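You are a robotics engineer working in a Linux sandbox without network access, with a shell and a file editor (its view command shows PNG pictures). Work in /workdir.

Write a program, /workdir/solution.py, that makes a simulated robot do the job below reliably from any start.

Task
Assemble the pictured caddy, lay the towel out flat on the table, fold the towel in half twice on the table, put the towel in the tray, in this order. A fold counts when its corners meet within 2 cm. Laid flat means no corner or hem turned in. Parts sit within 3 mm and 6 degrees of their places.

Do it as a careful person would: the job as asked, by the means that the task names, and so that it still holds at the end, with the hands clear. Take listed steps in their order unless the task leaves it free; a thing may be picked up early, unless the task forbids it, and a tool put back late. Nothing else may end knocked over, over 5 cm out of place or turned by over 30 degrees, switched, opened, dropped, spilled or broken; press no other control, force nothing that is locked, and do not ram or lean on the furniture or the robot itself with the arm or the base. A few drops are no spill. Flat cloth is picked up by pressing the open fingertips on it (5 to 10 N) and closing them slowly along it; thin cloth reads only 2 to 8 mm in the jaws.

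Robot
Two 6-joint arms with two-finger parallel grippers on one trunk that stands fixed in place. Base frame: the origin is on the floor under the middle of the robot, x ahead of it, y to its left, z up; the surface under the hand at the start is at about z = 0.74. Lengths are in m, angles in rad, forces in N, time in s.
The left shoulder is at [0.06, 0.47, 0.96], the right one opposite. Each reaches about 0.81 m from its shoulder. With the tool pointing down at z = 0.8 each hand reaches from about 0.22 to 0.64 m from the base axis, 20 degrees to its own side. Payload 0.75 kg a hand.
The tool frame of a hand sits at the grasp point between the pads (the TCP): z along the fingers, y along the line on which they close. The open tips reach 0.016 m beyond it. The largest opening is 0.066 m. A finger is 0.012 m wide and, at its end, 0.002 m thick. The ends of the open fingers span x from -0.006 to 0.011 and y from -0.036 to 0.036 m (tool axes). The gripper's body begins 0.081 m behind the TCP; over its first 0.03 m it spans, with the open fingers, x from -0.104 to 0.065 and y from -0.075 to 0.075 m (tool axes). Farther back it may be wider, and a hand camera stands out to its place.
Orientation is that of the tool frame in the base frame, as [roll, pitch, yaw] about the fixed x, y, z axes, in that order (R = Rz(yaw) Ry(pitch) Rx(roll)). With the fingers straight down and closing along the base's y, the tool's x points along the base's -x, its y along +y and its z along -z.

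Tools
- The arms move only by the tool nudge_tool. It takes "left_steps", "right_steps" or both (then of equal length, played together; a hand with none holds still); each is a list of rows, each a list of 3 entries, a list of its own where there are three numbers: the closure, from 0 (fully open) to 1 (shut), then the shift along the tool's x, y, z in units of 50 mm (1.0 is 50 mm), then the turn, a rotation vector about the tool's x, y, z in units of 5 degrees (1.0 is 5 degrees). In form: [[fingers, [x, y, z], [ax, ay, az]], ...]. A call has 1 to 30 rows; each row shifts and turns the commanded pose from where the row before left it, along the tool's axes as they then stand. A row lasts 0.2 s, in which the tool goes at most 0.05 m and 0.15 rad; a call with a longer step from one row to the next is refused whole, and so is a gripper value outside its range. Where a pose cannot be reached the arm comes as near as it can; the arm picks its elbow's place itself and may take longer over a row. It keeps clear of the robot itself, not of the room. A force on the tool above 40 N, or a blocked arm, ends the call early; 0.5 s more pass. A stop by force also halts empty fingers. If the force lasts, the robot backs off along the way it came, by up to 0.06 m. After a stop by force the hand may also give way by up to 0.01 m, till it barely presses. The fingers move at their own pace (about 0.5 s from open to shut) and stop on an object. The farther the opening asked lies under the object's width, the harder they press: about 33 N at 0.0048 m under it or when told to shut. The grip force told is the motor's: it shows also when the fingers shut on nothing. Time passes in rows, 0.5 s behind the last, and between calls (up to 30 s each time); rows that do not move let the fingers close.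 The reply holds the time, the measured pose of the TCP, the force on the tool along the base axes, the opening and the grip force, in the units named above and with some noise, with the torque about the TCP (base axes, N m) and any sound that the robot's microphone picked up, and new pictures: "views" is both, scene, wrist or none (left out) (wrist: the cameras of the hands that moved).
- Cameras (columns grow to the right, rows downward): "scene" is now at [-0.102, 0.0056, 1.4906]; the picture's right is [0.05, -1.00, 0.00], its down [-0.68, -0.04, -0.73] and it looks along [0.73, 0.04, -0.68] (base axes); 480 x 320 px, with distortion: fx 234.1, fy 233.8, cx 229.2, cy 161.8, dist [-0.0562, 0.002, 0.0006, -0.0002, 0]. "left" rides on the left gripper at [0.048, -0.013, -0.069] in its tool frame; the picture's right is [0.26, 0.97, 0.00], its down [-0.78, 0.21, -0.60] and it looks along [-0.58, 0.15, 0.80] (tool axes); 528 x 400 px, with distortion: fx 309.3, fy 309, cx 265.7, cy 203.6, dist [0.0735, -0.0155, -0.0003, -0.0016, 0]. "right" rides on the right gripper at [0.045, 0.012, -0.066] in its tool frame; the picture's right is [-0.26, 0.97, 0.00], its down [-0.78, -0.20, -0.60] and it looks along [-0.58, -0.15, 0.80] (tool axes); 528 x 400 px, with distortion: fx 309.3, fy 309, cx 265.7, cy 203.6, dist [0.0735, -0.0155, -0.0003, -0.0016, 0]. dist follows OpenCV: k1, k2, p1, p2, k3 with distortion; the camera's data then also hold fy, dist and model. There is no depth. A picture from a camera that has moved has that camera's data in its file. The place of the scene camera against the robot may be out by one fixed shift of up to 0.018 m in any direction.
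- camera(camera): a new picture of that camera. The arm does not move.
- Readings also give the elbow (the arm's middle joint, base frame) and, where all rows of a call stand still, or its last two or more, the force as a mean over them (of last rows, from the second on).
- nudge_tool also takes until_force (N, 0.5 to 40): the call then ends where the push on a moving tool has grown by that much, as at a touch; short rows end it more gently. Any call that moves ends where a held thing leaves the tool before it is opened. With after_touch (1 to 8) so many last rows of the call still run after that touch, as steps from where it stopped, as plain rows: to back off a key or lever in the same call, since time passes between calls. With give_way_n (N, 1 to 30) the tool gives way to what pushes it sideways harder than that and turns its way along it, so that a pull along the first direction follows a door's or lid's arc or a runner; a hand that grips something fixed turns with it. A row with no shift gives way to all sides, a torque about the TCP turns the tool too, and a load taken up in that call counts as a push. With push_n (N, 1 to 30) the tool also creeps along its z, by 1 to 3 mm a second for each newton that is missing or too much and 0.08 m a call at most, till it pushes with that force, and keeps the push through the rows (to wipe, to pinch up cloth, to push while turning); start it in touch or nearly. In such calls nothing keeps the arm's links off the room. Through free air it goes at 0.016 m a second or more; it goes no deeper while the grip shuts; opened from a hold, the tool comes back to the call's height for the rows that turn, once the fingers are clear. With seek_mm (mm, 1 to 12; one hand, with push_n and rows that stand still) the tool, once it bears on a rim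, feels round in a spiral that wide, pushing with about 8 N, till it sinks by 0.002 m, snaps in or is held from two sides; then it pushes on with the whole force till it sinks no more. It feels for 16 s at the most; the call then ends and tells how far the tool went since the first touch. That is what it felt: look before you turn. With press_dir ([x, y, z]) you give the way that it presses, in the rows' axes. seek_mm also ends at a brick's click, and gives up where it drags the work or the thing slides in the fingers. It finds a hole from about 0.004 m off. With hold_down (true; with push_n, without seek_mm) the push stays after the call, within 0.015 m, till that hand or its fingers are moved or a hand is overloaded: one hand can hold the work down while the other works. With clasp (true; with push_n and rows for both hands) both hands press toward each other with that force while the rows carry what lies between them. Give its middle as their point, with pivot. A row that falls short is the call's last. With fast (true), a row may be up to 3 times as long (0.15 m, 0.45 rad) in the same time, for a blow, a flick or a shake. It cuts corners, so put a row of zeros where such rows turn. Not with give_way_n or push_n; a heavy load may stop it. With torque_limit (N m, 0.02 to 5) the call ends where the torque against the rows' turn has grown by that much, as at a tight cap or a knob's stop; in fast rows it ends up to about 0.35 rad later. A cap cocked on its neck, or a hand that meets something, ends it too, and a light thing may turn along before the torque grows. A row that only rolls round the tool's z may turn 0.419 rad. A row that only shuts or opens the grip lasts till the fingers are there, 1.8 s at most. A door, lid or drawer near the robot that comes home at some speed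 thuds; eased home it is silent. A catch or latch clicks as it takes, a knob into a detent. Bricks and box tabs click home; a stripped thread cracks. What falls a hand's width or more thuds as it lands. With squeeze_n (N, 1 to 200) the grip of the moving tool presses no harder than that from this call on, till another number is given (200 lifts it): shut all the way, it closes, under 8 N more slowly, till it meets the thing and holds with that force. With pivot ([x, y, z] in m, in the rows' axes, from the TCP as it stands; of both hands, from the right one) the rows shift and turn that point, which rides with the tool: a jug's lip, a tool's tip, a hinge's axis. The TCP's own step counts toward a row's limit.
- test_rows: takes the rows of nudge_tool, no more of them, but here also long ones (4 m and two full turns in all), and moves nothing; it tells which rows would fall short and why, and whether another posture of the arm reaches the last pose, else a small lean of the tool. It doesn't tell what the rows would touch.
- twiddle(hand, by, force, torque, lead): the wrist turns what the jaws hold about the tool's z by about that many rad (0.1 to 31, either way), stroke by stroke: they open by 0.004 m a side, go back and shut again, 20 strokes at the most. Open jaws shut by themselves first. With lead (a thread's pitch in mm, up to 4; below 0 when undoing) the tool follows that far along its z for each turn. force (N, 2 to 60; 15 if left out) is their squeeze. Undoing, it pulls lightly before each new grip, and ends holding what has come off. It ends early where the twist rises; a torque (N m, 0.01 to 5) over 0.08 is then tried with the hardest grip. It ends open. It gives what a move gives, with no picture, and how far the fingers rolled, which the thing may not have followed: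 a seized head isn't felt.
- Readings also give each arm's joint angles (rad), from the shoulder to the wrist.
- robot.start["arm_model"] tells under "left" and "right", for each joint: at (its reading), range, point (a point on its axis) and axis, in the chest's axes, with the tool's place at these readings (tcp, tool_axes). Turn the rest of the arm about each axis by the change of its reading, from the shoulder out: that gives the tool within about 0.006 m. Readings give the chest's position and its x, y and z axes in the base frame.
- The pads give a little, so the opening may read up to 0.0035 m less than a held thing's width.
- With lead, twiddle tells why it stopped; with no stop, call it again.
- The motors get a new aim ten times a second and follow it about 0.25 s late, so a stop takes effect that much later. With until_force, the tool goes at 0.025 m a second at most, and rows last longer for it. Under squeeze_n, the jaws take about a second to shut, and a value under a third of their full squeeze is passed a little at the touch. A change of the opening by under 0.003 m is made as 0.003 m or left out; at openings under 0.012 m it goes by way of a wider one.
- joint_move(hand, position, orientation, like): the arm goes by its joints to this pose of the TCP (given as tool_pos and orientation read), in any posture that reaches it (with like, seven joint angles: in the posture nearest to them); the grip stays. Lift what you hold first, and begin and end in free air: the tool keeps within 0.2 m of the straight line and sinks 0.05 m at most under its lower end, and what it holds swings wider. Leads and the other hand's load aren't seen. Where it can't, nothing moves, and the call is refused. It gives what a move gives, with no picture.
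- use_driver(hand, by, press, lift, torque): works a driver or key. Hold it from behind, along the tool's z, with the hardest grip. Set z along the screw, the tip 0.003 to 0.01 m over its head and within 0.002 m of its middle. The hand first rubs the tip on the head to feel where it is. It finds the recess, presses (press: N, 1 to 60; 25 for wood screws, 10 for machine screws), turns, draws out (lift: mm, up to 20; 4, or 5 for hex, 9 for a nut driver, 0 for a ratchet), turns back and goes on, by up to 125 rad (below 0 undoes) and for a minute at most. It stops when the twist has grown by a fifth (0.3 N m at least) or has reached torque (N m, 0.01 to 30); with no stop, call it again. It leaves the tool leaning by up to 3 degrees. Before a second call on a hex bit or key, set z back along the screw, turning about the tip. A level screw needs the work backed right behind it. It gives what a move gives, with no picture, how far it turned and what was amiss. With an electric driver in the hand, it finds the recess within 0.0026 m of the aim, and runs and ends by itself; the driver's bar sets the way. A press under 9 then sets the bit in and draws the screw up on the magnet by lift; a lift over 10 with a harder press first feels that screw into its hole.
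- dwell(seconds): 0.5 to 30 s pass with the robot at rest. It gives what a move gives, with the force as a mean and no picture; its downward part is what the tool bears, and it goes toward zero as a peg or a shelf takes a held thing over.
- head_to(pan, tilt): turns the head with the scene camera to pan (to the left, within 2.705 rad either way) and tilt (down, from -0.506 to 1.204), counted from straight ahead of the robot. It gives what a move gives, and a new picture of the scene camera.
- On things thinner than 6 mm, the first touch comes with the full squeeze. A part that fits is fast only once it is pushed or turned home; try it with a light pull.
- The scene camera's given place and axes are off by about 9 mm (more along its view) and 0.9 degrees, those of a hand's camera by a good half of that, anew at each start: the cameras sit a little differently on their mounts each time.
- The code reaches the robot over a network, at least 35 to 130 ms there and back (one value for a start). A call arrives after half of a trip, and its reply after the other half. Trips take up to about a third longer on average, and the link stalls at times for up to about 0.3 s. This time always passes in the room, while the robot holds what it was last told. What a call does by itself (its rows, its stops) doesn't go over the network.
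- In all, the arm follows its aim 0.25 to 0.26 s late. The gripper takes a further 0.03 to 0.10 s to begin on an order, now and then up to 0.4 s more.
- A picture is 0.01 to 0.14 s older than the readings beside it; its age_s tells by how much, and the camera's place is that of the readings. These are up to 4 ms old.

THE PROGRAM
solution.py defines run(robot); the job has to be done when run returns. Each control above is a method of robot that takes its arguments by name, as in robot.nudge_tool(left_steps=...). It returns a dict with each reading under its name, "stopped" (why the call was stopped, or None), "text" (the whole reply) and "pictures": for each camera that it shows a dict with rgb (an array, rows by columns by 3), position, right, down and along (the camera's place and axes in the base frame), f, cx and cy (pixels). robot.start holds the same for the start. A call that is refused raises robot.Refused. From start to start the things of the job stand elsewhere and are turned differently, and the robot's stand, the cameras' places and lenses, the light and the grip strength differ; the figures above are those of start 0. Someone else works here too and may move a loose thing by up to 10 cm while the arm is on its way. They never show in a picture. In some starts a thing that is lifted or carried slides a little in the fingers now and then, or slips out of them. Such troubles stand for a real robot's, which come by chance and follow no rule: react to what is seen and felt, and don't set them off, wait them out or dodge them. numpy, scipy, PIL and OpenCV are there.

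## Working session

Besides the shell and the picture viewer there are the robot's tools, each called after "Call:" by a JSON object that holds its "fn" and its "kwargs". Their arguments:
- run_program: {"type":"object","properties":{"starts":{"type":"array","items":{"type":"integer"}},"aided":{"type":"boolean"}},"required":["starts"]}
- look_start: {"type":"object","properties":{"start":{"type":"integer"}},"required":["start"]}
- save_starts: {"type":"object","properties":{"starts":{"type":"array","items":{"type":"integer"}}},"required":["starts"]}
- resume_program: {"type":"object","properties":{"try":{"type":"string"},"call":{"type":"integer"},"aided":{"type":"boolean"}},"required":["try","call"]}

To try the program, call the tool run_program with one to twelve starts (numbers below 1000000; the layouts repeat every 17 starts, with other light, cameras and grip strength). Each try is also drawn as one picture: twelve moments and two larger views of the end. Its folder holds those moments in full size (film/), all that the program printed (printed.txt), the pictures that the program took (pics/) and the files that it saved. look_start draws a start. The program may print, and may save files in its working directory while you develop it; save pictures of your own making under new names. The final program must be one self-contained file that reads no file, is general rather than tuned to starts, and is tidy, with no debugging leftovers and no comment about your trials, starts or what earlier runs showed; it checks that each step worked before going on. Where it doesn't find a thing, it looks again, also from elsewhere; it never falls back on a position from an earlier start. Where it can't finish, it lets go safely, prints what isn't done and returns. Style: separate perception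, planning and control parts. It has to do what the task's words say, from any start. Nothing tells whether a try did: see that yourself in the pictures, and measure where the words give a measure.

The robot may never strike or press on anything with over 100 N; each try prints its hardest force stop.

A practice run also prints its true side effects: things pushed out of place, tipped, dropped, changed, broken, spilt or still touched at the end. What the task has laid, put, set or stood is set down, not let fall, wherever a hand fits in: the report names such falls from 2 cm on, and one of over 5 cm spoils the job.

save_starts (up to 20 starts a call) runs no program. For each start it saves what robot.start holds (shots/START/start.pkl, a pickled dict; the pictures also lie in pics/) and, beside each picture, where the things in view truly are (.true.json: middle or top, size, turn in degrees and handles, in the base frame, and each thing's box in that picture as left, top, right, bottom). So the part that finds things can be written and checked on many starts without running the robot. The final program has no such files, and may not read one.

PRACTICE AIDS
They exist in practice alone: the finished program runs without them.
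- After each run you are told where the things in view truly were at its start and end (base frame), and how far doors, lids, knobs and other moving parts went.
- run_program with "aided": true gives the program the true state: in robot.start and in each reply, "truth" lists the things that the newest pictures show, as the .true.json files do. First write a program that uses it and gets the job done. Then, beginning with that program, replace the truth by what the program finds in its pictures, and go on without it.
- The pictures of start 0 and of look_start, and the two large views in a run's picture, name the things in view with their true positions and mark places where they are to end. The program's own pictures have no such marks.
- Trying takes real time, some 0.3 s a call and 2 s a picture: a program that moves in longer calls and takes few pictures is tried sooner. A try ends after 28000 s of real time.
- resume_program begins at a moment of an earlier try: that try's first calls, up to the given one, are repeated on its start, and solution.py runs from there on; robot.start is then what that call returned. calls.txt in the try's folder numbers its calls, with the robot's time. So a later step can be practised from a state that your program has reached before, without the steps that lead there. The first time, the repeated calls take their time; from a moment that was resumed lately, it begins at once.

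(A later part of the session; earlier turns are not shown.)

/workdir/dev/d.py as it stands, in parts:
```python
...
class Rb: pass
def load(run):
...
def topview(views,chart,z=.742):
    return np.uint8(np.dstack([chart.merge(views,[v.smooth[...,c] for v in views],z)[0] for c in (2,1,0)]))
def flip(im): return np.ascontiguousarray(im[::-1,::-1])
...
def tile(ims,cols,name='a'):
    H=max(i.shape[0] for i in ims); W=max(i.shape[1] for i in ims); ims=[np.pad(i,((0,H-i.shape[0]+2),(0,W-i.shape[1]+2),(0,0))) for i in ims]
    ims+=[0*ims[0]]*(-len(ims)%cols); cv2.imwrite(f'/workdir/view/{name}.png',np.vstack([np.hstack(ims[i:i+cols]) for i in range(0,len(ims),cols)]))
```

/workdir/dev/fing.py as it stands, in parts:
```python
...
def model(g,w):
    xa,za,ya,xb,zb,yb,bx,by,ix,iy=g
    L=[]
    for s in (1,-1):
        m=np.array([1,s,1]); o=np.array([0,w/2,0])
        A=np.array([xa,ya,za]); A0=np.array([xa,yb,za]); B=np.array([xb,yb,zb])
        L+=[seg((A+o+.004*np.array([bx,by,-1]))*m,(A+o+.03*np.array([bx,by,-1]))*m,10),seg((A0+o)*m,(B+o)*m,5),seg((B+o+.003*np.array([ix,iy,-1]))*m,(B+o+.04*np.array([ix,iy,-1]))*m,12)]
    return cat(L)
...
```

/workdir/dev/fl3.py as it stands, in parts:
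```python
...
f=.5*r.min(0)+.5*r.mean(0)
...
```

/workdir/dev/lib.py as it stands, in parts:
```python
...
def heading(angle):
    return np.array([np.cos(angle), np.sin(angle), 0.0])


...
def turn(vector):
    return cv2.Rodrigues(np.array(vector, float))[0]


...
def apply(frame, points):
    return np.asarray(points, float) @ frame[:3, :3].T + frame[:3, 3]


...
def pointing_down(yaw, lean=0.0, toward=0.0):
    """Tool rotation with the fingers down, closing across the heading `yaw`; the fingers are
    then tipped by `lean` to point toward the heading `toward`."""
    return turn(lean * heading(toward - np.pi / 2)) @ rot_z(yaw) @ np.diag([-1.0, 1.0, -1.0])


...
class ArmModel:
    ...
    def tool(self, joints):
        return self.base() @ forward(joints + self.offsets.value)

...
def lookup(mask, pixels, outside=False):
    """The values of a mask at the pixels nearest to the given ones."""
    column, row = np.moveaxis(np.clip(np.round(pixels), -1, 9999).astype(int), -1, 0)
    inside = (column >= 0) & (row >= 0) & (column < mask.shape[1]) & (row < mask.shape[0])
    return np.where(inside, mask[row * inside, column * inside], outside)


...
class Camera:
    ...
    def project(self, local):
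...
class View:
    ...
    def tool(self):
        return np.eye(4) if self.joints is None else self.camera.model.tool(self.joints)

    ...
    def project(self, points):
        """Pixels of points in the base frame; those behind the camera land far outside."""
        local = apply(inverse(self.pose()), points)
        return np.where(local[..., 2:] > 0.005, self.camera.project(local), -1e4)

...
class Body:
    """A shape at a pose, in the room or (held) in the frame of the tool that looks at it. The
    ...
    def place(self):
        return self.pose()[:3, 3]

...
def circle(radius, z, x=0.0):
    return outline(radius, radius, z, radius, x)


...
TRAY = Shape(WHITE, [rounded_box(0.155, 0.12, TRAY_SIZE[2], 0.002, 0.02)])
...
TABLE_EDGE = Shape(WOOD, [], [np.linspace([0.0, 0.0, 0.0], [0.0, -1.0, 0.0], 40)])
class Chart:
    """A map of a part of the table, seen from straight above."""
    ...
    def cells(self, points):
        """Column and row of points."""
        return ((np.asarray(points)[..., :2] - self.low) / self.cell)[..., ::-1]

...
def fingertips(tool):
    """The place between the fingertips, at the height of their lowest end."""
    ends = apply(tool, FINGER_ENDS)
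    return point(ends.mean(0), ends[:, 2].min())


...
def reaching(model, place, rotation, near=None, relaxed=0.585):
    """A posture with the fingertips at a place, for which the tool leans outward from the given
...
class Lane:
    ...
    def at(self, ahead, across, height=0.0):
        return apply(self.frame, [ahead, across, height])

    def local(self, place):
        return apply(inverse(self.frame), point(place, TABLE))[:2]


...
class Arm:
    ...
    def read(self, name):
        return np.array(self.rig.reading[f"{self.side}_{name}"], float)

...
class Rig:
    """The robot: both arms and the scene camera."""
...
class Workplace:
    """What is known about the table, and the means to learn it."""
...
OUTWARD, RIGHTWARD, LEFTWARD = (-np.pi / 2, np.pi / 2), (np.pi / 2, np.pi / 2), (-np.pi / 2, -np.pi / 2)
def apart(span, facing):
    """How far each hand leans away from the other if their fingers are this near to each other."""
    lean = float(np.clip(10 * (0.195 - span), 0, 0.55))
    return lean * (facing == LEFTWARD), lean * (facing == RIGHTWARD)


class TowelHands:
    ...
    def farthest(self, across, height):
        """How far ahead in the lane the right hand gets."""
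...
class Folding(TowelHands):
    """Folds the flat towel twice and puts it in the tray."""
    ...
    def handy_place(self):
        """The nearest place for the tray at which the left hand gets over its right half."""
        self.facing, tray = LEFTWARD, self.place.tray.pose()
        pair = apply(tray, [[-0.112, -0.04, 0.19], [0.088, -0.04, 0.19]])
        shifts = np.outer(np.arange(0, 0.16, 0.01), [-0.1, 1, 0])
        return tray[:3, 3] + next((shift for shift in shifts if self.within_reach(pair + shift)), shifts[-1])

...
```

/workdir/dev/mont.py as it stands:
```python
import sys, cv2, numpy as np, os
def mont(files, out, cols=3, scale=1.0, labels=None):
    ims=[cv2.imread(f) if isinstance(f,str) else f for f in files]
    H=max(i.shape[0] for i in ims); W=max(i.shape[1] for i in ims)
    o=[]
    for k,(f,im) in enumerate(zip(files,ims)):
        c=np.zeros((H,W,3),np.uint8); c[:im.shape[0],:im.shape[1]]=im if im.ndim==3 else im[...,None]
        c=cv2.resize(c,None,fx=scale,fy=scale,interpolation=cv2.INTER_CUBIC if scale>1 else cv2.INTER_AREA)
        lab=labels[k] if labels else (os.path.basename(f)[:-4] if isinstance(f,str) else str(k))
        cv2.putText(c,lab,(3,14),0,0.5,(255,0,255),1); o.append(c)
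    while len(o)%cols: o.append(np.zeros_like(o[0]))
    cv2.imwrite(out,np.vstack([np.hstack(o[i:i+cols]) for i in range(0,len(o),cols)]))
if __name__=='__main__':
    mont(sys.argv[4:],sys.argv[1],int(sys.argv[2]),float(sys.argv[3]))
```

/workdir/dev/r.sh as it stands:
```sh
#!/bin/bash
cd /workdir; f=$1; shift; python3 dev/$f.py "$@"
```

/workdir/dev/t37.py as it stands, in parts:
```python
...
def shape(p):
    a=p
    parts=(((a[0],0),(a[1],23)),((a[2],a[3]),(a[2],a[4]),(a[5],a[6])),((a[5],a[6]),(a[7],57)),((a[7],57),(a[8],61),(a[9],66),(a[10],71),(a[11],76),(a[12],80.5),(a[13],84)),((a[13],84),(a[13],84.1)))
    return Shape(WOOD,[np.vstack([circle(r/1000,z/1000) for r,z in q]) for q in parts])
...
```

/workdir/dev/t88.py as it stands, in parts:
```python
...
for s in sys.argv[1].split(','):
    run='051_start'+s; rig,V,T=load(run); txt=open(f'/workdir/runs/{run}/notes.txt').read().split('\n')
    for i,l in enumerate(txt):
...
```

View /workdir/view/a.png

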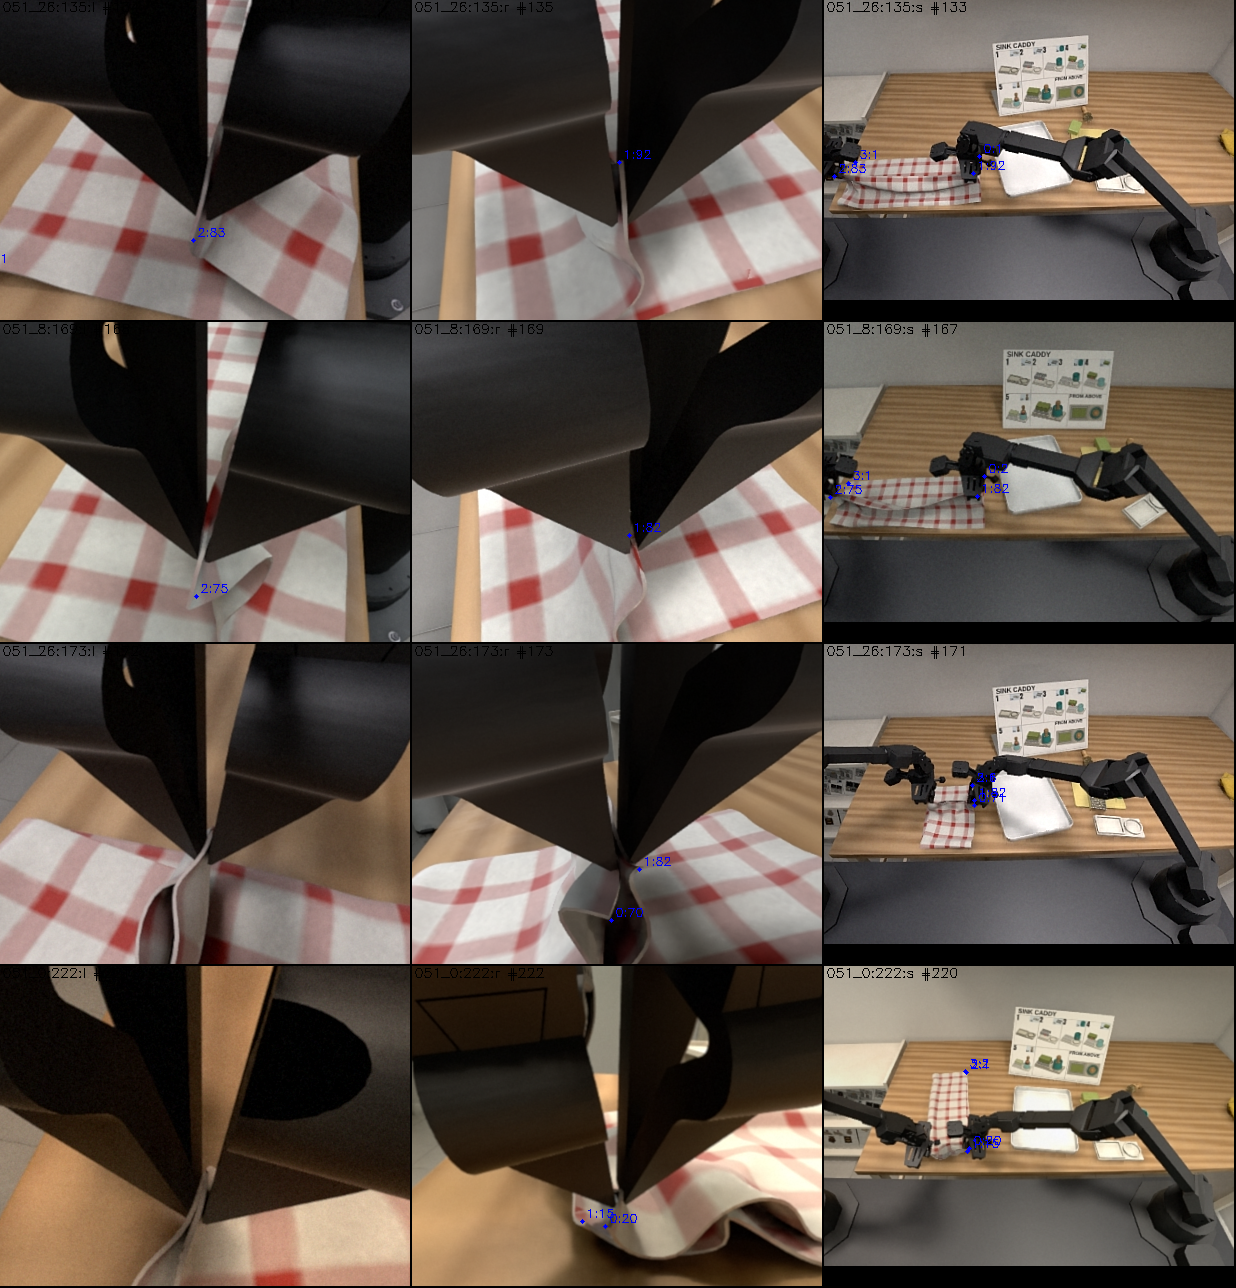

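```bash
cd /workdir; python3 dev/t71.py 051; sed -n '/^class Chart/,/^class [A-Z]/p;/^class View/,/^class [A-Z]/p;/^class Camera/,/^class [A-Z]/p' src/20_fit.py src/22_things.py src/10_geometry.py | head -190; cat dev/t80.py dev/ex.py
```

```text
('free', '30, -6', 'l') 19 ok 14 miss: 0:17 1:465 16:229 4:166 4:450
('free', '38, -6', 'l') 31 ok 31 miss: 
('free', '40, 12', 'l') 1 ok 1 miss: 
('hem', '30, -6', 'l') 43 ok 42 miss: 1:110
('hem', '30, -6', 'r') 42 ok 39 miss: 16:70 4:353 4:419
('hem', '32, -6', 'l') 7 ok 7 miss: 
('hem', '32, -6', 'r') 7 ok 7 miss: 
('hem', '38, -6', 'l') 52 ok 51 miss: 26:61
('hem', '38, -6', 'r') 55 ok 51 miss: 16:79 16:88 4:362 4:370
('hem', '40, -6', 'l') 5 ok 5 miss: 
('hem', '40, -6', 'r') 5 ok 5 miss: 
('hem', '40, 12', 'r') 2 ok 2 miss: 
('peak', '30, -6', 'l') 9 ok 3 miss: 0:48 0:131 1:43 16:44 16:470 4:44
('peak', '30, -6', 'r') 5 ok 5 miss: 
('peak', '38, -6', 'l') 16 ok 16 miss: 
('peak', '38, -6', 'r') 10 ok 9 miss: 3:128
('peak', '40, 12', 'l') 1 ok 0 miss: 3:147
('tail', '30, -6', 'l') 6 ok 5 miss: 8:347
('tail', '30, -6', 'r') 16 ok 11 miss: 0:109 1:482 16:381 4:309 8:391
('tail', '38, -6', 'l') 15 ok 14 miss: 3:201
('tail', '38, -6', 'r') 27 ok 26 miss: 3:226
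class Camera:
    """A camera's lens, its colour cast and the error of its mount."""

    def __init__(self, picture, model=None, joints=None, width=None):
        self.model = model
        self.seat = stated_pose(picture)  # on the tool, or in the room for the scene camera
        self.mount = Unknown(0.02, 0.02, 0.02, 0.012, 0.012, 0.018)
        if model:
            self.seat, self.mount = inverse(model.tool(joints)) @ self.seat, model.mount
        self.focal = np.array([picture["f"], picture["fy"]])
        self.centre = np.array([picture["cx"], picture["cy"]])
        self.distortion = np.array(picture["dist"], float)
        self.wood = np.zeros(3, np.float32)
        self.wood = wood_tone(View(self, picture, joints, width))

    def pose(self):
        return self.seat @ small_pose(self.mount.value)

    def project(self, local):
        x, y = np.moveaxis(local[..., :2] / np.maximum(local[..., 2:], 1e-3), -1, 0)
        k1, k2, p1, p2, _ = self.distortion
        r2 = np.minimum(x * x + y * y, 2.5)
        gain = 1 + k1 * r2 + k2 * r2 * r2
        bent = [x * gain + 2 * p1 * x * y + p2 * (r2 + 2 * x * x),
                y * gain + 2 * p2 * x * y + p1 * (r2 + 2 * y * y)]
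        return np.stack(bent, -1) * self.focal + self.centre

    def rays(self, pixels):
        plain = (np.asarray(pixels, float).reshape(-1, 1, 2) - self.centre) / self.focal
        flat = cv2.undistortPoints(plain, np.eye(3), self.distortion).reshape(-1, 2)
        return unit(np.c_[flat, np.ones(len(flat))])


def stated_pose(picture):
    """The camera's pose as the robot reports it."""
    u, _, v = np.linalg.svd(np.column_stack([picture[k] for k in ("right", "down", "along")]))
    return pose(u @ v, picture["position"])


def finger_lines(camera_side, side):
    """The back, end and inner edge of one finger as its hand's camera sees them: three lines
    in the tool frame, with y counted from the pad."""
    if side == camera_side:
        corner, end, back = [9.8, 1.2, 13.4], [[9.8, -0.1, 13.4], [-0.3, -0.1, 13.9]], [0.193, 0.456, -1]
    else:
        corner, end, back = [8.9, 1.2, 15.3], [[8.9, 0.3, 15.3], [-1.4, 0.3, 15.1]], [0.221, 0.367, -1]
    corner, end, back, inner = np.array(corner), np.array(end), np.array(back), np.array([-0.345, 0.093, -1])
    return [np.array(line) * [1, side, 1] / 1000 for line in
            ([corner + 30 * back, corner + 2 * back], end, [end[1] + 2 * inner, end[1] + 35 * inner])]


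class View:
class View:
    """One picture. Its pose follows the calibration of the camera that took it, but for a small error."""

    def __init__(self, camera, picture, joints=None, width=None):
        self.camera, self.joints, self.width = camera, joints, width
        self.error = Unknown(0.006, 0.006, 0.006, 0.002, 0.002, 0.002)
        self.rgb = picture["rgb"]
        self.smooth = cv2.GaussianBlur(self.rgb.astype(np.float32), (0, 0), 0.8)
        self.tones = tones(self.smooth) - camera.wood
        if camera.wood.any():
            self.tones[(self.smooth[..., 0] > 248) & (self.smooth[..., 2] > 200), :2] = WHITE  # overexposed
        self.clear = self.unhidden()

    def tool(self):
        return np.eye(4) if self.joints is None else self.camera.model.tool(self.joints)

    def pose(self):
        return self.tool() @ self.camera.pose() @ small_pose(self.error.value)

    def eye(self):
        return self.pose()[:3, 3]

    def project(self, points):
        """Pixels of points in the base frame; those behind the camera land far outside."""
        local = apply(inverse(self.pose()), points)
        return np.where(local[..., 2:] > 0.005, self.camera.project(local), -1e4)

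    def rays(self, pixels):
        return self.camera.rays(pixels) @ self.pose()[:3, :3].T

    def on_level(self, pixels, z):
        rays, eye = self.rays(pixels), self.eye()
        return eye + rays * ((z - eye[2]) / np.minimum(rays[:, 2:], -1e-6))

    def unhidden(self):
        """Mask of the pixels that show neither the black arms nor this hand's fingers."""
        value = cv2.GaussianBlur(self.rgb.max(2), (0, 0), 1.0)
        dark = (value < 0.27 * np.percentile(value, 90)) & (self.tones[..., 0] > -0.5)
        hidden = grown(shrunk(dark, 2 if self.joints is None else 5), 2 if self.joints is None else 5)
        hidden = hidden.astype(np.uint8)
        if self.joints is not None:
            for side in (1, -1):
                back, end, inner = finger_lines(np.sign(self.camera.seat[1, 3]), side)
                points = np.vstack([back, end, inner, 2 * back[0] - back[1], 2 * inner[1] - inner[0]])
                fill_hull(hidden, self.project(apply(self.tool(), points + [0, side * self.width / 2, 0])))
        hidden[[0, 1, -1]] = hidden[:, [0, -1]] = 1
        return ~grown(hidden, 2 if self.joints is None else 4)

    def likeness(self, colour, tolerance):
        """From 1 where a pixel has this colour to 0 where it is far from it."""
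        offset = (self.tones[..., :2] - np.float32(colour)) / tolerance
        return np.exp(-0.5 * (offset**2).sum(2))


def wood_tone(view):
    """The colour of the table top in this picture: the commonest warm colour on it."""
    grid = np.stack(np.meshgrid(np.arange(0.33, 0.75, 0.005), np.arange(-0.9, 0.36, 0.005), [TABLE]), -1)
    pixels = view.project(grid.reshape(-1, 3))
    colours = sample(view.tones, pixels[lookup(view.clear, pixels)][None])[0, :, :2]
    centre = np.median(colours[colours[:, 0] > np.percentile(colours[:, 0], 70)], 0)
    for _ in range(4):
        centre = colours[np.linalg.norm(colours - centre, axis=1) < 0.1].mean(0)
    return np.float32([*centre, 0])


class Shape:
class Chart:
    """A map of a part of the table, seen from straight above."""

    def __init__(self, low, high, cell):
        self.low, self.cell = np.array(low[:2], float), cell
        xs, ys = (np.arange(a, b, cell) for a, b in zip(low[:2], high[:2]))
        self.xy = np.stack(np.meshgrid(xs, ys, indexing="ij"), -1)
        self.shape = self.xy.shape[:2]

    def cells(self, points):
        """Column and row of points."""
        return ((np.asarray(points)[..., :2] - self.low) / self.cell)[..., ::-1]

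    def places(self, cells):
        return np.asarray(cells, float)[..., ::-1] * self.cell + self.low

    def pixels(self, view, z):
        return view.project(np.dstack([self.xy, np.full(self.shape, z)]))

    def merge(self, views, images, z, least=False):
        """The mean (or the least) of what the views' images show at height z, and how many
        views show it."""
        pixels = [self.pixels(view, z) for view in views]
        seen = np.array([lookup(view.clear, own) for view, own in zip(views, pixels)])
        values = np.array([sample(image.astype(np.float32), own) for image, own in zip(images, pixels)])
        count = np.float32(seen.sum(0))
        if least:
            return values.min(0, where=seen, initial=1e6) * (count > 0), count
        return (values * seen).sum(0) / np.maximum(count, 1), count

    def match(self, evidence, line, yaws, margin):
        """Where a footprint fits best, with evidence inside it and none in a margin round it.
        Returns the score (1 at best), the place and the yaw."""
        half = int((np.linalg.norm(line[:, :2], axis=1).max() + margin) / self.cell) + 2
        best = (-np.inf, None, None)
        for yaw in yaws:
            inside = np.zeros((2 * half + 1,) * 2, np.uint8)
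            fill_hull(inside, (line @ rot_z(yaw).T)[:, 1::-1] / self.cell + half)
            rim = grown(inside, round(margin / self.cell)) & (inside == 0)
            template = np.float32(inside / inside.sum() - rim / rim.sum()) / 2
            scores = cv2.filter2D(np.float32(evidence), -1, template, borderType=cv2.BORDER_CONSTANT)
            _, score, _, cell = cv2.minMaxLoc(scores)
            if score > best[0]:
                best = (score, self.places(cell), yaw)
        return best


def whiteness(view):
    """0 on the wood, 1 on white and grey things."""
    return np.clip(view.tones[..., :2] @ np.float32(WHITE) / np.dot(WHITE, WHITE), 0, 1)


def spot(views, chart, images, line, z, yaws, margin):
    """A first guess at a thing's place, from images that are 1 on it and 0 elsewhere."""
    share, count = chart.merge(views, images, z)
    return chart.match((2 * share - 1) * (count > 0), line, yaws, margin)


def spot_tray(views):
    chart = Chart((0.2, -0.7), (0.85, 0.35), 0.005)
    images = [view.likeness(WHITE, 0.11) > 0.5 for view in views]
    score, xy, yaw = spot(views, chart, images, outline(0.155, 0.12, 0), TABLE + 0.02,
                          np.radians(np.arange(-90, 90, 4)), 0.02)
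    if score < 0.4:
        raise Failure("the tray is not in view")
    return Body(TRAY, pose(rot_z(yaw), point(xy, TABLE)))


def spot_table_edges(views):
    """The near and the left edge of the table, as bodies whose x axis points off the table."""
    chart = Chart((0.1, -0.8), (0.75, 0.85), 0.004)
    share, count = chart.merge(views, [view.likeness(WOOD, 0.11) > 0.5 for view in views], TABLE)
# t80.py RUNS pattern cols scale: the hand pictures named by 'closeup #' notes, with the true corners
from d import *
import re,glob
ims=[]; sc=float(sys.argv[4])
for run in [d.split('/')[-1] for r in sys.argv[1].split(',') for d in sorted(glob.glob(f'/workdir/runs/{r}' if '_' in r else f'/workdir/runs/{r}_*'))]:
    ns=[int(m[1]) for l in open(f'/workdir/runs/{run}/notes.txt') if (m:=re.search(r'closeup # (\d+)',l)) and re.search(sys.argv[2],l)]
    if not ns: continue
    rig,V,T=load(run)
    for n in ns:
        v=[v for v in V['left']+V['right'] if v.call<=n]; v=max(v,key=lambda v:v.call)
        c=apply(rig.w.toMine,v.truth['towel']['own_corners']); uv=v.project(c)
        k=[i for i in range(4) if 0<uv[i,0]<528 and 0<uv[i,1]<400]; k=sorted(k,key=lambda i:length(c[i]-v.eye()))[:1] or [0]
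        im,f=crop(v,c[k[0]],70,sc); im=flip(im)
        for i in range(4):
            u=im.shape[0]-1-f(uv[i]); cv2.circle(im,tuple(u.astype(int)),2,(255,0,0),-1); cv2.putText(im,f'{i}:{(c[i,2]-.74)*1000:.0f}',tuple((u+[4,-4]).astype(int)),0,.4,(255,0,0))
        cv2.putText(im,f'{run.split("start")[1]} #{n}',(2,11),0,.45,(0,0,0)); ims.append(im)
tile(ims,int(sys.argv[3]))
def tc(w): w.rig.look(); return apply(w.toMine,w.rig.robot.truth['towel']['own_corners'])
def slide(rig,moves,z,press=0,speed=.04):
    ms=[]; P={}
    for a,(p,q,ax) in moves.items():
        P[a]=T=pinch_pose(a.model,[(cost,p,way) for cost,way in swerves(ax,1.2)],TABLE+z)
        ms.append(a.plan().goto(shifted(T,.04*UP),opening=0.0).line(T,.05).wait(1,press=press).wait(1))
    rig.play(*ms)
    note('   down',[(mm(a.tips-[0,0,TABLE]),float(a.read('mean force')[2])) for a in moves])
    rig.play(*[a.plan().line(shifted(P[a],point(q-p,0)),speed) for a,(p,q,ax) in moves.items()])
    note('   end',[(mm(a.tips-[0,0,TABLE]),float(a.read('ft_force')[2])) for a in moves])
    rig.play(*[a.plan().wait(1,press=0).shift(.06*UP,opening=.03) for a in moves])
def peek(a,target,off,roll=None):
    for r in ([roll] if roll is not None else [0,.5,-.5,1,-1,1.5,-1.5,2,-2]):
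        T=gaze(a.camera.pose(),target+off,target,r)
        if comfortable(a.model.solve(T)): return a.rig.play(a.plan().goto(T,opening=a.opening and OPENING),look=True)[0]
    note('no peek')
```

```bash
cd /workdir; cat > dev/t89.py <<'E'
# pre-fold close-ups of the near corners and post-fold close-ups of the far corners, as top views
from d import *
import re
ims=[]
for s in sys.argv[1].split(','):
    run='051_start'+s; rig,V,T=load(run); txt=open(f'/workdir/runs/{run}/notes.txt').read()
    for m in re.finditer(r'^FLAT # (\d+)(?:.*\n)+?  closeup # (\d+) fold_sheet\n  closeup # (\d+)',txt,re.M):
        n0,n1,n2=map(int,m.groups())
        vs=[[v for v in V[a] if v.call>n0][0] for a in ('left','right')]+[[v for v in V['left'] if v.call<=n][-1] for n in (n2,n1)]
        for j,v in enumerate(vs):
            c=apply(rig.w.toMine,v.truth['towel']['own_corners']); k=(c[:,0]*(1 if j<2 else 0)+c[:,1]*(-1 if j%2==0 else 1)).argmin()
            lo=np.array([-.03 if j<2 else -.13,-.13 if j%2==0 else -.03]); ch=Chart(c[k,:2]+lo,c[k,:2]+lo+.16,.0008)
            im=flip(topview([v],ch,.743))
            for i in range(4):
                u=(np.array(im.shape[1::-1])-1-ch.cells(c[i])).astype(int); cv2.circle(im,tuple(u),2,(255,0,0),-1); cv2.putText(im,f'{i}:{(c[i,2]-.74)*1000:.0f}',tuple(u+[4,-4]),0,.4,(255,0,0))
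            cv2.putText(im,f'{s}:{v.call}',(2,11),0,.45,(0,0,0)); ims.append(im)
tile(ims,8)
E
dev/r.sh t89 0,1,10,16,2,26,6,8
```

```text
(no output)
```

View /workdir/view/a.png

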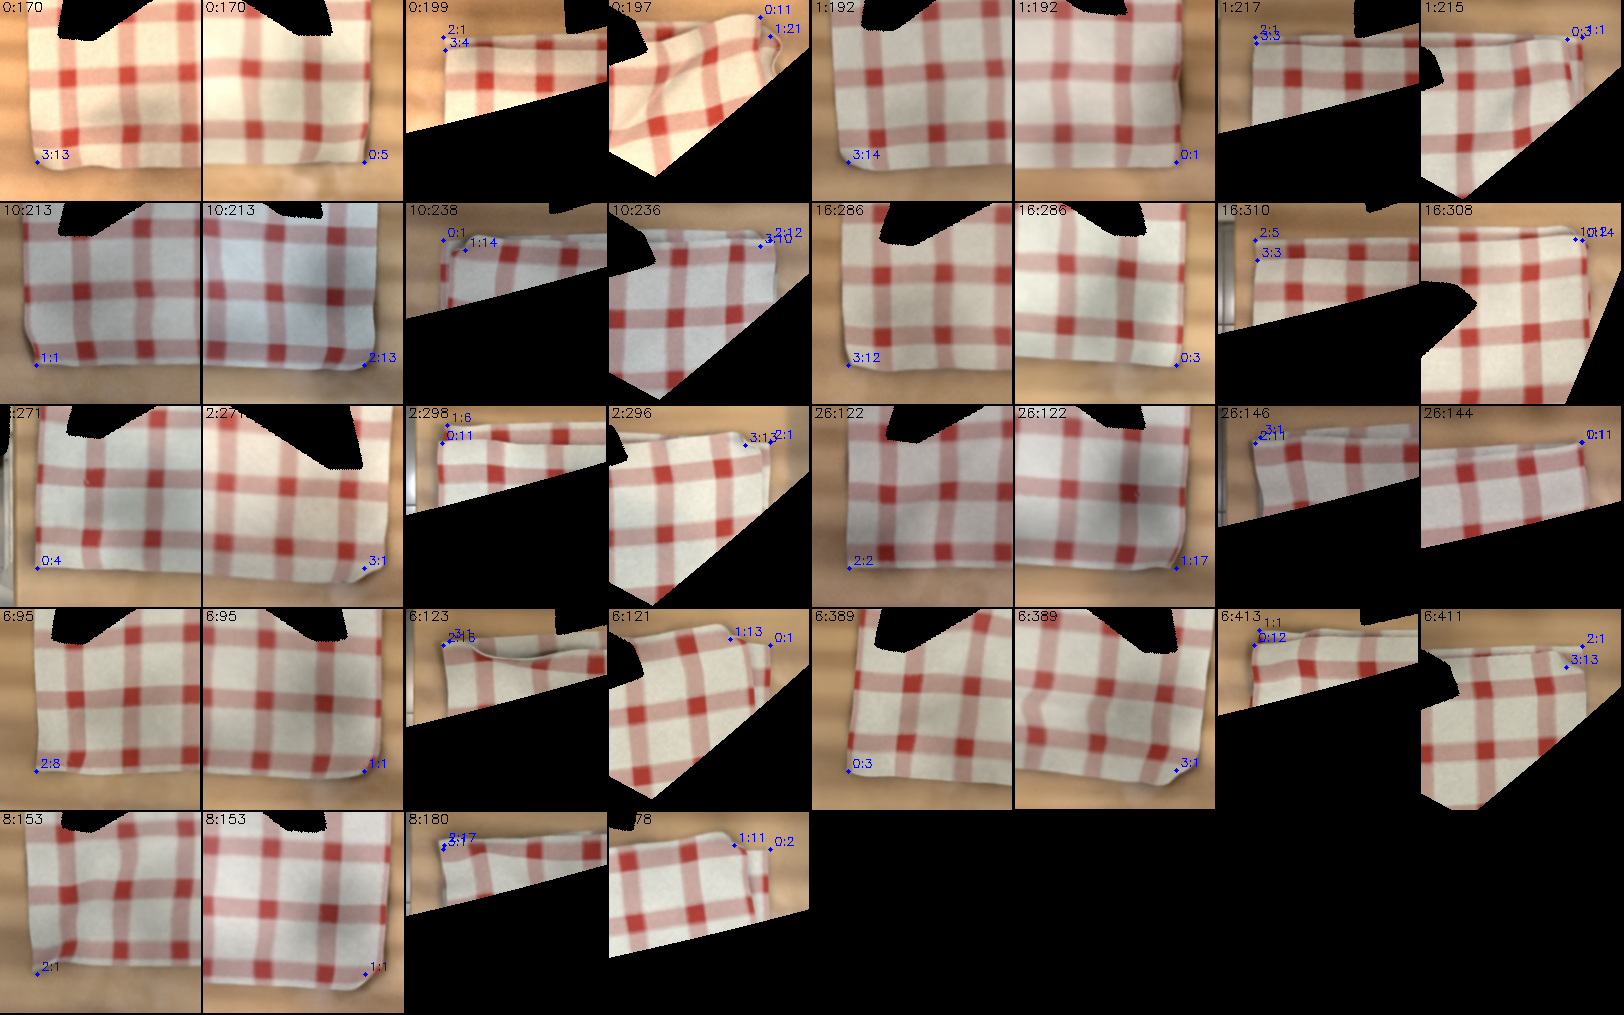

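```bash
cd /workdir; cat > dev/t90.py <<'E'
# which hover lets the hand cameras see the far corners
from d import *
import copy
for run,n,facing,width,insets in (('051_start26',135,OUTWARD,.468,(.03,.03)),('051_start1',206,OUTWARD,.468,(.03,.03)),('051_start16',300,OUTWARD,.468,(.03,.03)),('051_start26',173,RIGHTWARD,.165,(.017,.025))):
    rig,V,T=load(run); f=Folding(rig.w); f.facing=facing
    vs=[[v for v in V[a] if v.call<=n][-1] for a in ('left','right')]
    mid=f.lane.local(np.mean([fingertips(v.tool()) for v in vs],0))[1]; span=width-sum(insets)
    far=min(.035+(.165 if width>.3 else .234),f.farthest(mid-span/2+.01,.007)); print(run,n,'far',round(far,3),'mid',round(mid,3))
    for back in (.06,.08,.1):
      row=[]
      for h in (.04,.06,.08,.1):
        for fwd in (0,.3):
          res=[]
          for i,(arm,v) in enumerate(zip(f.arms,vs)):
            s=1-2*i; yaw=f.lane.yaw+facing[i]; lean=apart(span,facing)[i]
            q=reaching(arm.model,f.lane.at(far-back,mid+s*span/2,h),turn(fwd*heading(f.lane.yaw-np.pi/2))@pointing_down(yaw,lean,yaw))
            u=copy.copy(v); u.joints=q; cy=mid+s*(span/2+insets[i])
            side=[f.lane.at(far-d,cy+s*e,.002) for d in np.arange(.0,back-.02,.005) for e in (-.005,.012)]
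            edge=[f.lane.at(far+e,cy-s*d,.002) for d in np.arange(0,.08,.005) for e in (-.005,.02)]
            res.append('%d%d'%tuple(min(9,int(10*lookup(u.clear,u.project(np.array(p))).mean())) for p in (side,edge)))
          row.append('/'.join(res))
        row.append('|')
      print('  back',back,*row)
E
dev/r.sh t90; cat dev/fl3.py | head -60
```

```text
051_start26 135 far 0.2 mid 0.23
  back 0.06 99/79 99/89 | 99/59 99/59 | 99/59 99/59 | 99/19 89/49 |
  back 0.08 99/99 00/99 | 99/79 99/79 | 99/59 99/69 | 99/39 99/59 |
  back 0.1 99/87 00/99 | 99/89 99/99 | 99/79 99/89 | 99/59 99/69 |
051_start1 206 far 0.2 mid 0.233
  back 0.06 87/69 57/79 | 67/59 57/59 | 68/09 58/39 | 59/08 58/09 |
  back 0.08 76/79 78/89 | 78/59 58/69 | 79/39 59/59 | 69/09 59/29 |
  back 0.1 65/77 79/99 | 77/69 69/79 | 89/49 59/69 | 79/29 59/49 |
051_start16 300 far 0.2 mid 0.233
  back 0.06 98/99 99/99 | 99/99 89/99 | 99/99 79/99 | 99/99 59/79 |
  back 0.08 99/99 99/99 | 99/99 99/99 | 99/99 89/99 | 99/99 79/89 |
  back 0.1 98/98 99/99 | 99/99 99/99 | 99/99 89/99 | 99/99 79/89 |
051_start26 173 far 0.269 mid 0.097
  back 0.06 95/59 96/59 | 95/29 96/06 | 95/07 86/04 | 95/05 86/01 |
  back 0.08 94/57 95/59 | 95/38 95/08 | 94/08 95/04 | 94/07 95/03 |
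  back 0.1 92/45 94/48 | 92/26 94/08 | 94/06 94/06 | 93/06 94/03 |
from fl import *
import itertools
C=[(0,.3,.06,.5),(0,.3,.11,.5),(3,0,.06,.8),(3,.3,.11,.4),(0,2,.08,.8),(1.5,.5,.08,.3),(6,.5,.09,.6),(1.5,.3,.125,.6)]
E=.325; H=.34; K=[]; rows=[]
for s0,s1,s2,z2,z3,d4,d5,b in itertools.product((0,.06),(.06,.1,.13),(.1,.13),(0,-.02),(.03,0,-.04,-.08),(.08,.125),(.08,.12),(0,.02)):
    z=[E-s0-s1-s2+1j*H,E-s1-s2+1j*H,E-s2+1j*H,E+1j*(H+z2)]; z+=[z[-1]+1j*z3]; z+=[z[-1]-b-1j*d4]; z+=[z[-1]-b-1j*d5]
    if z[-1].imag<.07: continue
    z+=list(np.linspace(z[-1],.09+.03j,7)[1:])+[.07+.005j]; rows.append(z); K.append((s0,s1,s2,z2,z3,d4,d5,b))
rows=np.array(rows); M=len(rows); c=np.repeat(np.array(C),M,0); r,_=sim(np.tile(rows,(len(C),1)),.312,c[:,0],c[:,1],c[:,2],mu=np.float32(c[:,3])); r=r.reshape(len(C),M)
f=.5*r.min(0)+.5*r.mean(0)
for i in np.argsort(-f)[:14]: print(K[i],np.round(r[:,i]*1000))
r,_=sim(np.array([old(.33)]*len(C)),.312,*np.array(C).T[:3],mu=np.float32(np.array(C)[:,3])); print('old',np.round(r*1000))
```

```bash
cd /workdir; for d in runs/051_*; do awk -v d=$d '/^DONE fold_sheet/{p=1} p{print d": "$0} /^DONE fold_strip|^RETRY|^FLAT/{if(++c>0)p=0}' $d/notes.txt | grep -E 'pinch|far #|stop|slide|sheet|tips|survey|DONE|RETRY|wipe' | grep -v closeup| sed -e 's/runs.051_start//' | cut -c1-150; done; cat > dev/t91.py <<'E'
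from d import *
for s in (0,1,2,3,4,6,8,10,15,16,22,26):
    r=Rb(); r.start=pickle.load(open(f'/workdir/dev/cache/start_{s}.pkl','rb')); rig=Rig(r); w=Workplace(rig)
    vals,poses,w.toMine,rig.camera.seat,rig.camera.wood=pickle.load(open(f'/workdir/dev/cache/h{s}.pkl','rb'))
    for u,v in zip(rig.left.model.unknowns+rig.right.model.unknowns+[rig.camera.mount],vals): u.value[:]=v
    w.tray,w.near_edge,w.left_edge=[Body(s,p) for s,p in zip((TRAY,TABLE_EDGE,TABLE_EDGE),poses)]
    f=Folding(w); print(s,'origin',f.lane.frame[:2,3],'w',round(f.lane.width,3),'tray',w.tray.place[:2],round(w.tray.yaw,2),'handy',(f.handy_place()-w.tray.place)[1].round(2))
E
dev/r.sh t91
```

```text
0: DONE fold_sheet # 195 t 435 {'10': [17, 20], '32': [10, 11]} 0.51
0: survey # 213 t 490 [[315, 72, 9], [306, 84, 20], [760, 120, 1], [762, 125, 2]] open 0.5 top 0.76
0:   sheet [172, 453, 162, 475] yaw 8 flaw 9 blunt [5, 6, 5, 11] ang [108, 99, 97, 68] area 0.5
0: DONE turn_strip # 213 t 490 {'10': [15, 19], '32': [5, 5]} 0.5
0:   pinch # 221 l [32, -6] at [290, 223] ax 171 lean 6 w 0.0026 c 1 [15, -136, 3] []
0:   pinch # 222 r [32, -6] at [315, 103] ax -171 lean 32 w 0.0024 c 1 [-11, -18, 3] [[-5, -27, 8]]
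0:   far # 229 [[504, 267], [512, 105]] guess [[496, 247], [496, 84]] true [[381, 79], [282, 270], [508, 104], [509, 108]]
0:   far # 235 [[492, 267], [510, 105]] guess [[496, 232], [496, 69]] true [[383, 65], [289, 250], [506, 105], [507, 109]]
0:   far # 241 [[467, 261], [492, 101]] guess [[496, 217], [496, 54]] true [[381, 49], [288, 230], [489, 100], [490, 105]]
0:   before wipe # 243 t 537 [[463, 96, 14], [332, 251, 24], [490, 98, 1], [492, 103, 2]] open 0.26 top 0.768
0:    tips [[446, 242, 13], [464, 125, 13]]
0: survey # 248 t 550 [[489, 102, 5], [331, 252, 22], [490, 97, 1], [492, 102, 1]] open 0.26 top 0.768
0:   sheet [175, 241, 168, 225] yaw 5 flaw 9 blunt [3, 3, 6, 9] ang [95, 94, 92, 78] area 0.26
0: DONE fold_strip # 248 t 550 {'20': [5, 6], '30': [3, 5], '32': [5, 5]} 0.26
1: DONE fold_sheet # 213 t 449 {'10': [12, 12], '32': [5, 5]} 0.52
1: survey # 229 t 513 [[312, 24, 9], [314, 15, 1], [762, 170, 1], [761, 174, 3]] open 0.51 top 0.756
1:   sheet [176, 477, 167, 430] yaw 12 flaw 12 blunt [1, 5, 5, 9] ang [107, 91, 98, 68] area 0.5
1: RETRY # 229 the towel does not lie as it should <- put_towel_away fold_twice advance
10: DONE fold_sheet # 234 t 545 {'10': [20, 24], '32': [9, 10]} 0.51
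10: survey # 251 t 609 [[772, 166, 1], [753, 162, 13], [321, 20, 9], [332, 28, 10]] open 0.51 top 0.757
10:   sheet [169, 469, 165, 454] yaw 11 flaw 17 blunt [1, 6, 7, 7] ang [108, 107, 103, 76] area 0.5
10: DONE turn_strip # 251 t 609 {'10': [19, 23], '32': [14, 14]} 0.51
10: MOVE slide left [6, 159]
10: survey # 260 t 630 [[772, 166, 1], [753, 162, 13], [334, 24, 4], [346, 30, 9]] open 0.48 top 0.772
10: MOVE slide left [12, 160]
10: survey # 269 t 651 [[772, 166, 1], [753, 162, 13], [336, 29, 3], [350, 34, 9]] open 0.46 top 0.775
10:   pinch # 278 l [32, -6] at [349, 150] ax 176 lean 6 w 0.0021 c 2 [-7, -110, -5] []
10:   pinch # 279 r [32, -6] at [343, 36] ax -167 lean 32 w 0.0021 c 2 [1, 2, 0] [[-6, -2, 1]]
10: RETRY # 284 the towel's far corners are hidden <- advance fold_strip fold far_corners
16: DONE fold_sheet # 306 t 678 {'10': [6, 6], '32': [16, 16]} 0.52
16: survey # 323 t 732 [[313, 25, 10], [320, 23, 12], [779, 121, 4], [774, 134, 3]] open 0.51 top 0.758
16:   sheet [164, 463, 170, 451] yaw 10 flaw 16 blunt [1, 8, 6, 12] ang [102, 99, 98, 59] area 0.51
16: DONE turn_strip # 323 t 732 {'10': [7, 7], '32': [14, 14]} 0.51
16: MOVE slide left [4, 256]
16: survey # 333 t 754 [[328, 29, 10], [335, 26, 12], [781, 122, 4], [776, 135, 3]] open 0.49 top 0.765
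16:   pinch # 340 l [32, -6] at [324, 172] ax 176 lean 6 w 0.0027 c 1 [7, -141, 2] []
16:   pinch # 341 r [32, -6] at [334, 44] ax -176 lean 32 w 0.002 c 1 [-1, -13, 13] [[-1, -13, 17]]
16: RETRY # 346 the towel's far corners are hidden <- advance fold_strip fold far_corners
2: DONE fold_sheet # 294 t 740 {'10': [15, 15], '32': [20, 23]} 0.51
2: survey # 311 t 794 [[769, 115, 9], [766, 101, 6], [297, 68, 1], [316, 72, 13]] open 0.5 top 0.763
2:   sheet [170, 474, 161, 472] yaw 4 flaw 19 blunt [7, 4, 6, 13] ang [101, 102, 97, 62] area 0.52
2: DONE turn_strip # 311 t 794 {'10': [14, 15], '32': [19, 23]} 0.5
2:   pinch # 321 l [32, -6] at [295, 215] ax 167 lean 6 w 0.0027 c 2 [7, -137, -2] []
2:   pinch # 322 r [32, -6] at [304, 86] ax -175 lean 32 w 0.0027 c 2 [2, -11, -1] [[0, -16, 19]]
2:   far # 329 [[519, 235], [529, 65]] guess [[507, 234], [508, 64]] true [[522, 80], [519, 67], [389, 76], [390, 69]]
2:   before wipe # 331 t 828 [[525, 76, 14], [524, 67, 2], [500, 79, 13], [498, 68, 29]] open 0.27 top 0.771
2:    tips [[497, 210, 15], [502, 87, 13]]
2: survey # 336 t 840 [[528, 75, 8], [524, 64, 1], [512, 68, 19], [524, 66, 5]] open 0.27 top 0.761
2:   sheet [181, 248, 167, 248] yaw -1 flaw 11 blunt [4, 6, 5, 8] ang [99, 87, 99, 90] area 0.27
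2: DONE fold_strip # 336 t 840 {'10': [12, 14], '20': [17, 21], '21': [13, 22], '30': [10, 10], '31': [2, 4], '32': [12, 19]} 0.27
26: DONE fold_sheet # 142 t 308 {'10': [1, 10], '32': [6, 12]} 0.51
26: survey # 158 t 367 [[306, 49, 1], [306, 51, 11], [769, 128, 6], [769, 128, 1]] open 0.51 top 0.754
26:   sheet [168, 476, 165, 478] yaw 10 flaw 5 blunt [4, 5, 5, 7] ang [90, 92, 97, 87] area 0.52
26: DONE turn_strip # 158 t 367 {'10': [2, 10], '32': [0, 5]} 0.51
26:   pinch # 165 l [32, -6] at [286, 202] ax 173 lean 6 w 0.0027 c 1 [19, -147, 0] []
26:   pinch # 166 r [32, -6] at [308, 73] ax -170 lean 32 w 0.0024 c 0 [6, -20, -4] [[1, -21, 10]]
26:   far # 173 [[533, 238], [540, 69]] guess [[514, 223], [515, 53]] true [[388, 52], [397, 53], [535, 72], [535, 72]]
26:   before wipe # 175 t 395 [[500, 79, 7], [506, 71, 14], [539, 75, 7], [539, 73, 1]] open 0.26 top 0.767
26:    tips [[511, 216, 15], [515, 91, 10]]
26: survey # 180 t 407 [[519, 73, 19], [540, 76, 21], [539, 71, 3], [538, 70, 1]] open 0.26 top 0.764
26:   sheet [173, 244, 167, 236] yaw 5 flaw 8 blunt [5, 4, 6, 5] ang [88, 90, 104, 90] area 0.26
26: DONE fold_strip # 180 t 407 {'10': [21, 21], '20': [20, 26], '21': [5, 19], '30': [19, 26], '31': [6, 21], '32': [1, 2]} 0.26
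6: DONE fold_sheet # 119 t 266 {'10': [32, 35], '32': [6, 16]} 0.5
6:   stop # 130 stopped in row 24 (left hand): the force on the tool passed its limit 
6: RETRY # 130 a move ended early: stopped in row 24 (left hand): the force on the tool passed its limit at 40 N (the readings are from after the stop
6: DONE fold_sheet # 409 t 956 {'10': [13, 17], '32': [21, 25]} 0.51
6:   stop # 419 stopped in row 24 (left hand): the force on the tool passed its limit 
6: RETRY # 419 a move ended early: stopped in row 24 (left hand): the force on the tool passed its limit at 40 N (the readings are from after the stop
8: DONE fold_sheet # 176 t 402 {'10': [29, 31], '32': [3, 16]} 0.5
8: survey # 193 t 463 [[307, 52, 2], [334, 53, 11], [762, 71, 16], [762, 79, 1]] open 0.48 top 0.763
8:   sheet [178, 462, 159, 480] yaw 5 flaw 22 blunt [5, 3, 6, 6] ang [101, 113, 80, 74] area 0.51
8: DONE turn_strip # 193 t 463 {'10': [27, 28], '32': [8, 17]} 0.48
8:   pinch # 203 l [32, -6] at [304, 198] ax 177 lean 8 w 0.0024 c 0 [-2, -144, -12] []
8:   pinch # 204 r [32, -6] at [317, 60] ax -174 lean 29 w 0.0017 c 1 [-2, -4, 12] [[-13, -1, -9]]
8:   far # 211 [[544, 221], [546, 41]] guess [[520, 222], [520, 42]] true [[276, 187], [398, 60], [533, 48], [534, 55]]
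8:   before wipe # 213 t 496 [[378, 198, 9], [516, 63, 24], [535, 47, 7], [535, 53, 1]] open 0.26 top 0.786
8:    tips [[520, 207, 15], [518, 67, 13]]
8: survey # 218 t 508 [[377, 197, 7], [532, 55, 9], [535, 47, 8], [535, 52, 1]] open 0.26 top 0.785
8:   sheet [177, 209, 170, 246] yaw 0 flaw 12 blunt [6, 3, 3, 4] ang [88, 112, 88, 89] area 0.26
8: DONE fold_strip # 218 t 508 {'21': [9, 9], '31': [4, 9], '32': [5, 9]} 0.26
0 origin [ 0.241 -0.024] w 0.505 tray [ 0.468 -0.197] -0.11 handy 0.0
1 origin [0.294 0.035] w 0.502 tray [ 0.541 -0.144] 0.22 handy 0.01
2 origin [ 0.243 -0.019] w 0.505 tray [ 0.423 -0.187] 0.01 handy 0.0
3 origin [0.247 0.1  ] w 0.488 tray [ 0.471 -0.082] -0.27 handy 0.0
4 origin [0.245 0.084] w 0.499 tray [ 0.43  -0.082] 0.12 handy 0.0
6 origin [ 0.243 -0.021] w 0.505 tray [ 0.469 -0.213] -0.03 handy 0.01
8 origin [0.251 0.034] w 0.507 tray [ 0.481 -0.138] 0.18 handy 0.0
10 origin [0.296 0.02 ] w 0.516 tray [ 0.531 -0.178] -0.03 handy 0.0
15 origin [ 0.242 -0.117] w 0.505 tray [ 0.501 -0.298] -0.13 handy 0.1
16 origin [ 0.295 -0.071] w 0.505 tray [ 0.497 -0.27 ] -0.12 handy 0.06
22 origin [ 0.296 -0.066] w 0.505 tray [ 0.542 -0.252] -0.17 handy 0.06
26 origin [0.246 0.038] w 0.5 tray [ 0.455 -0.137] 0.22 handy 0.0
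```

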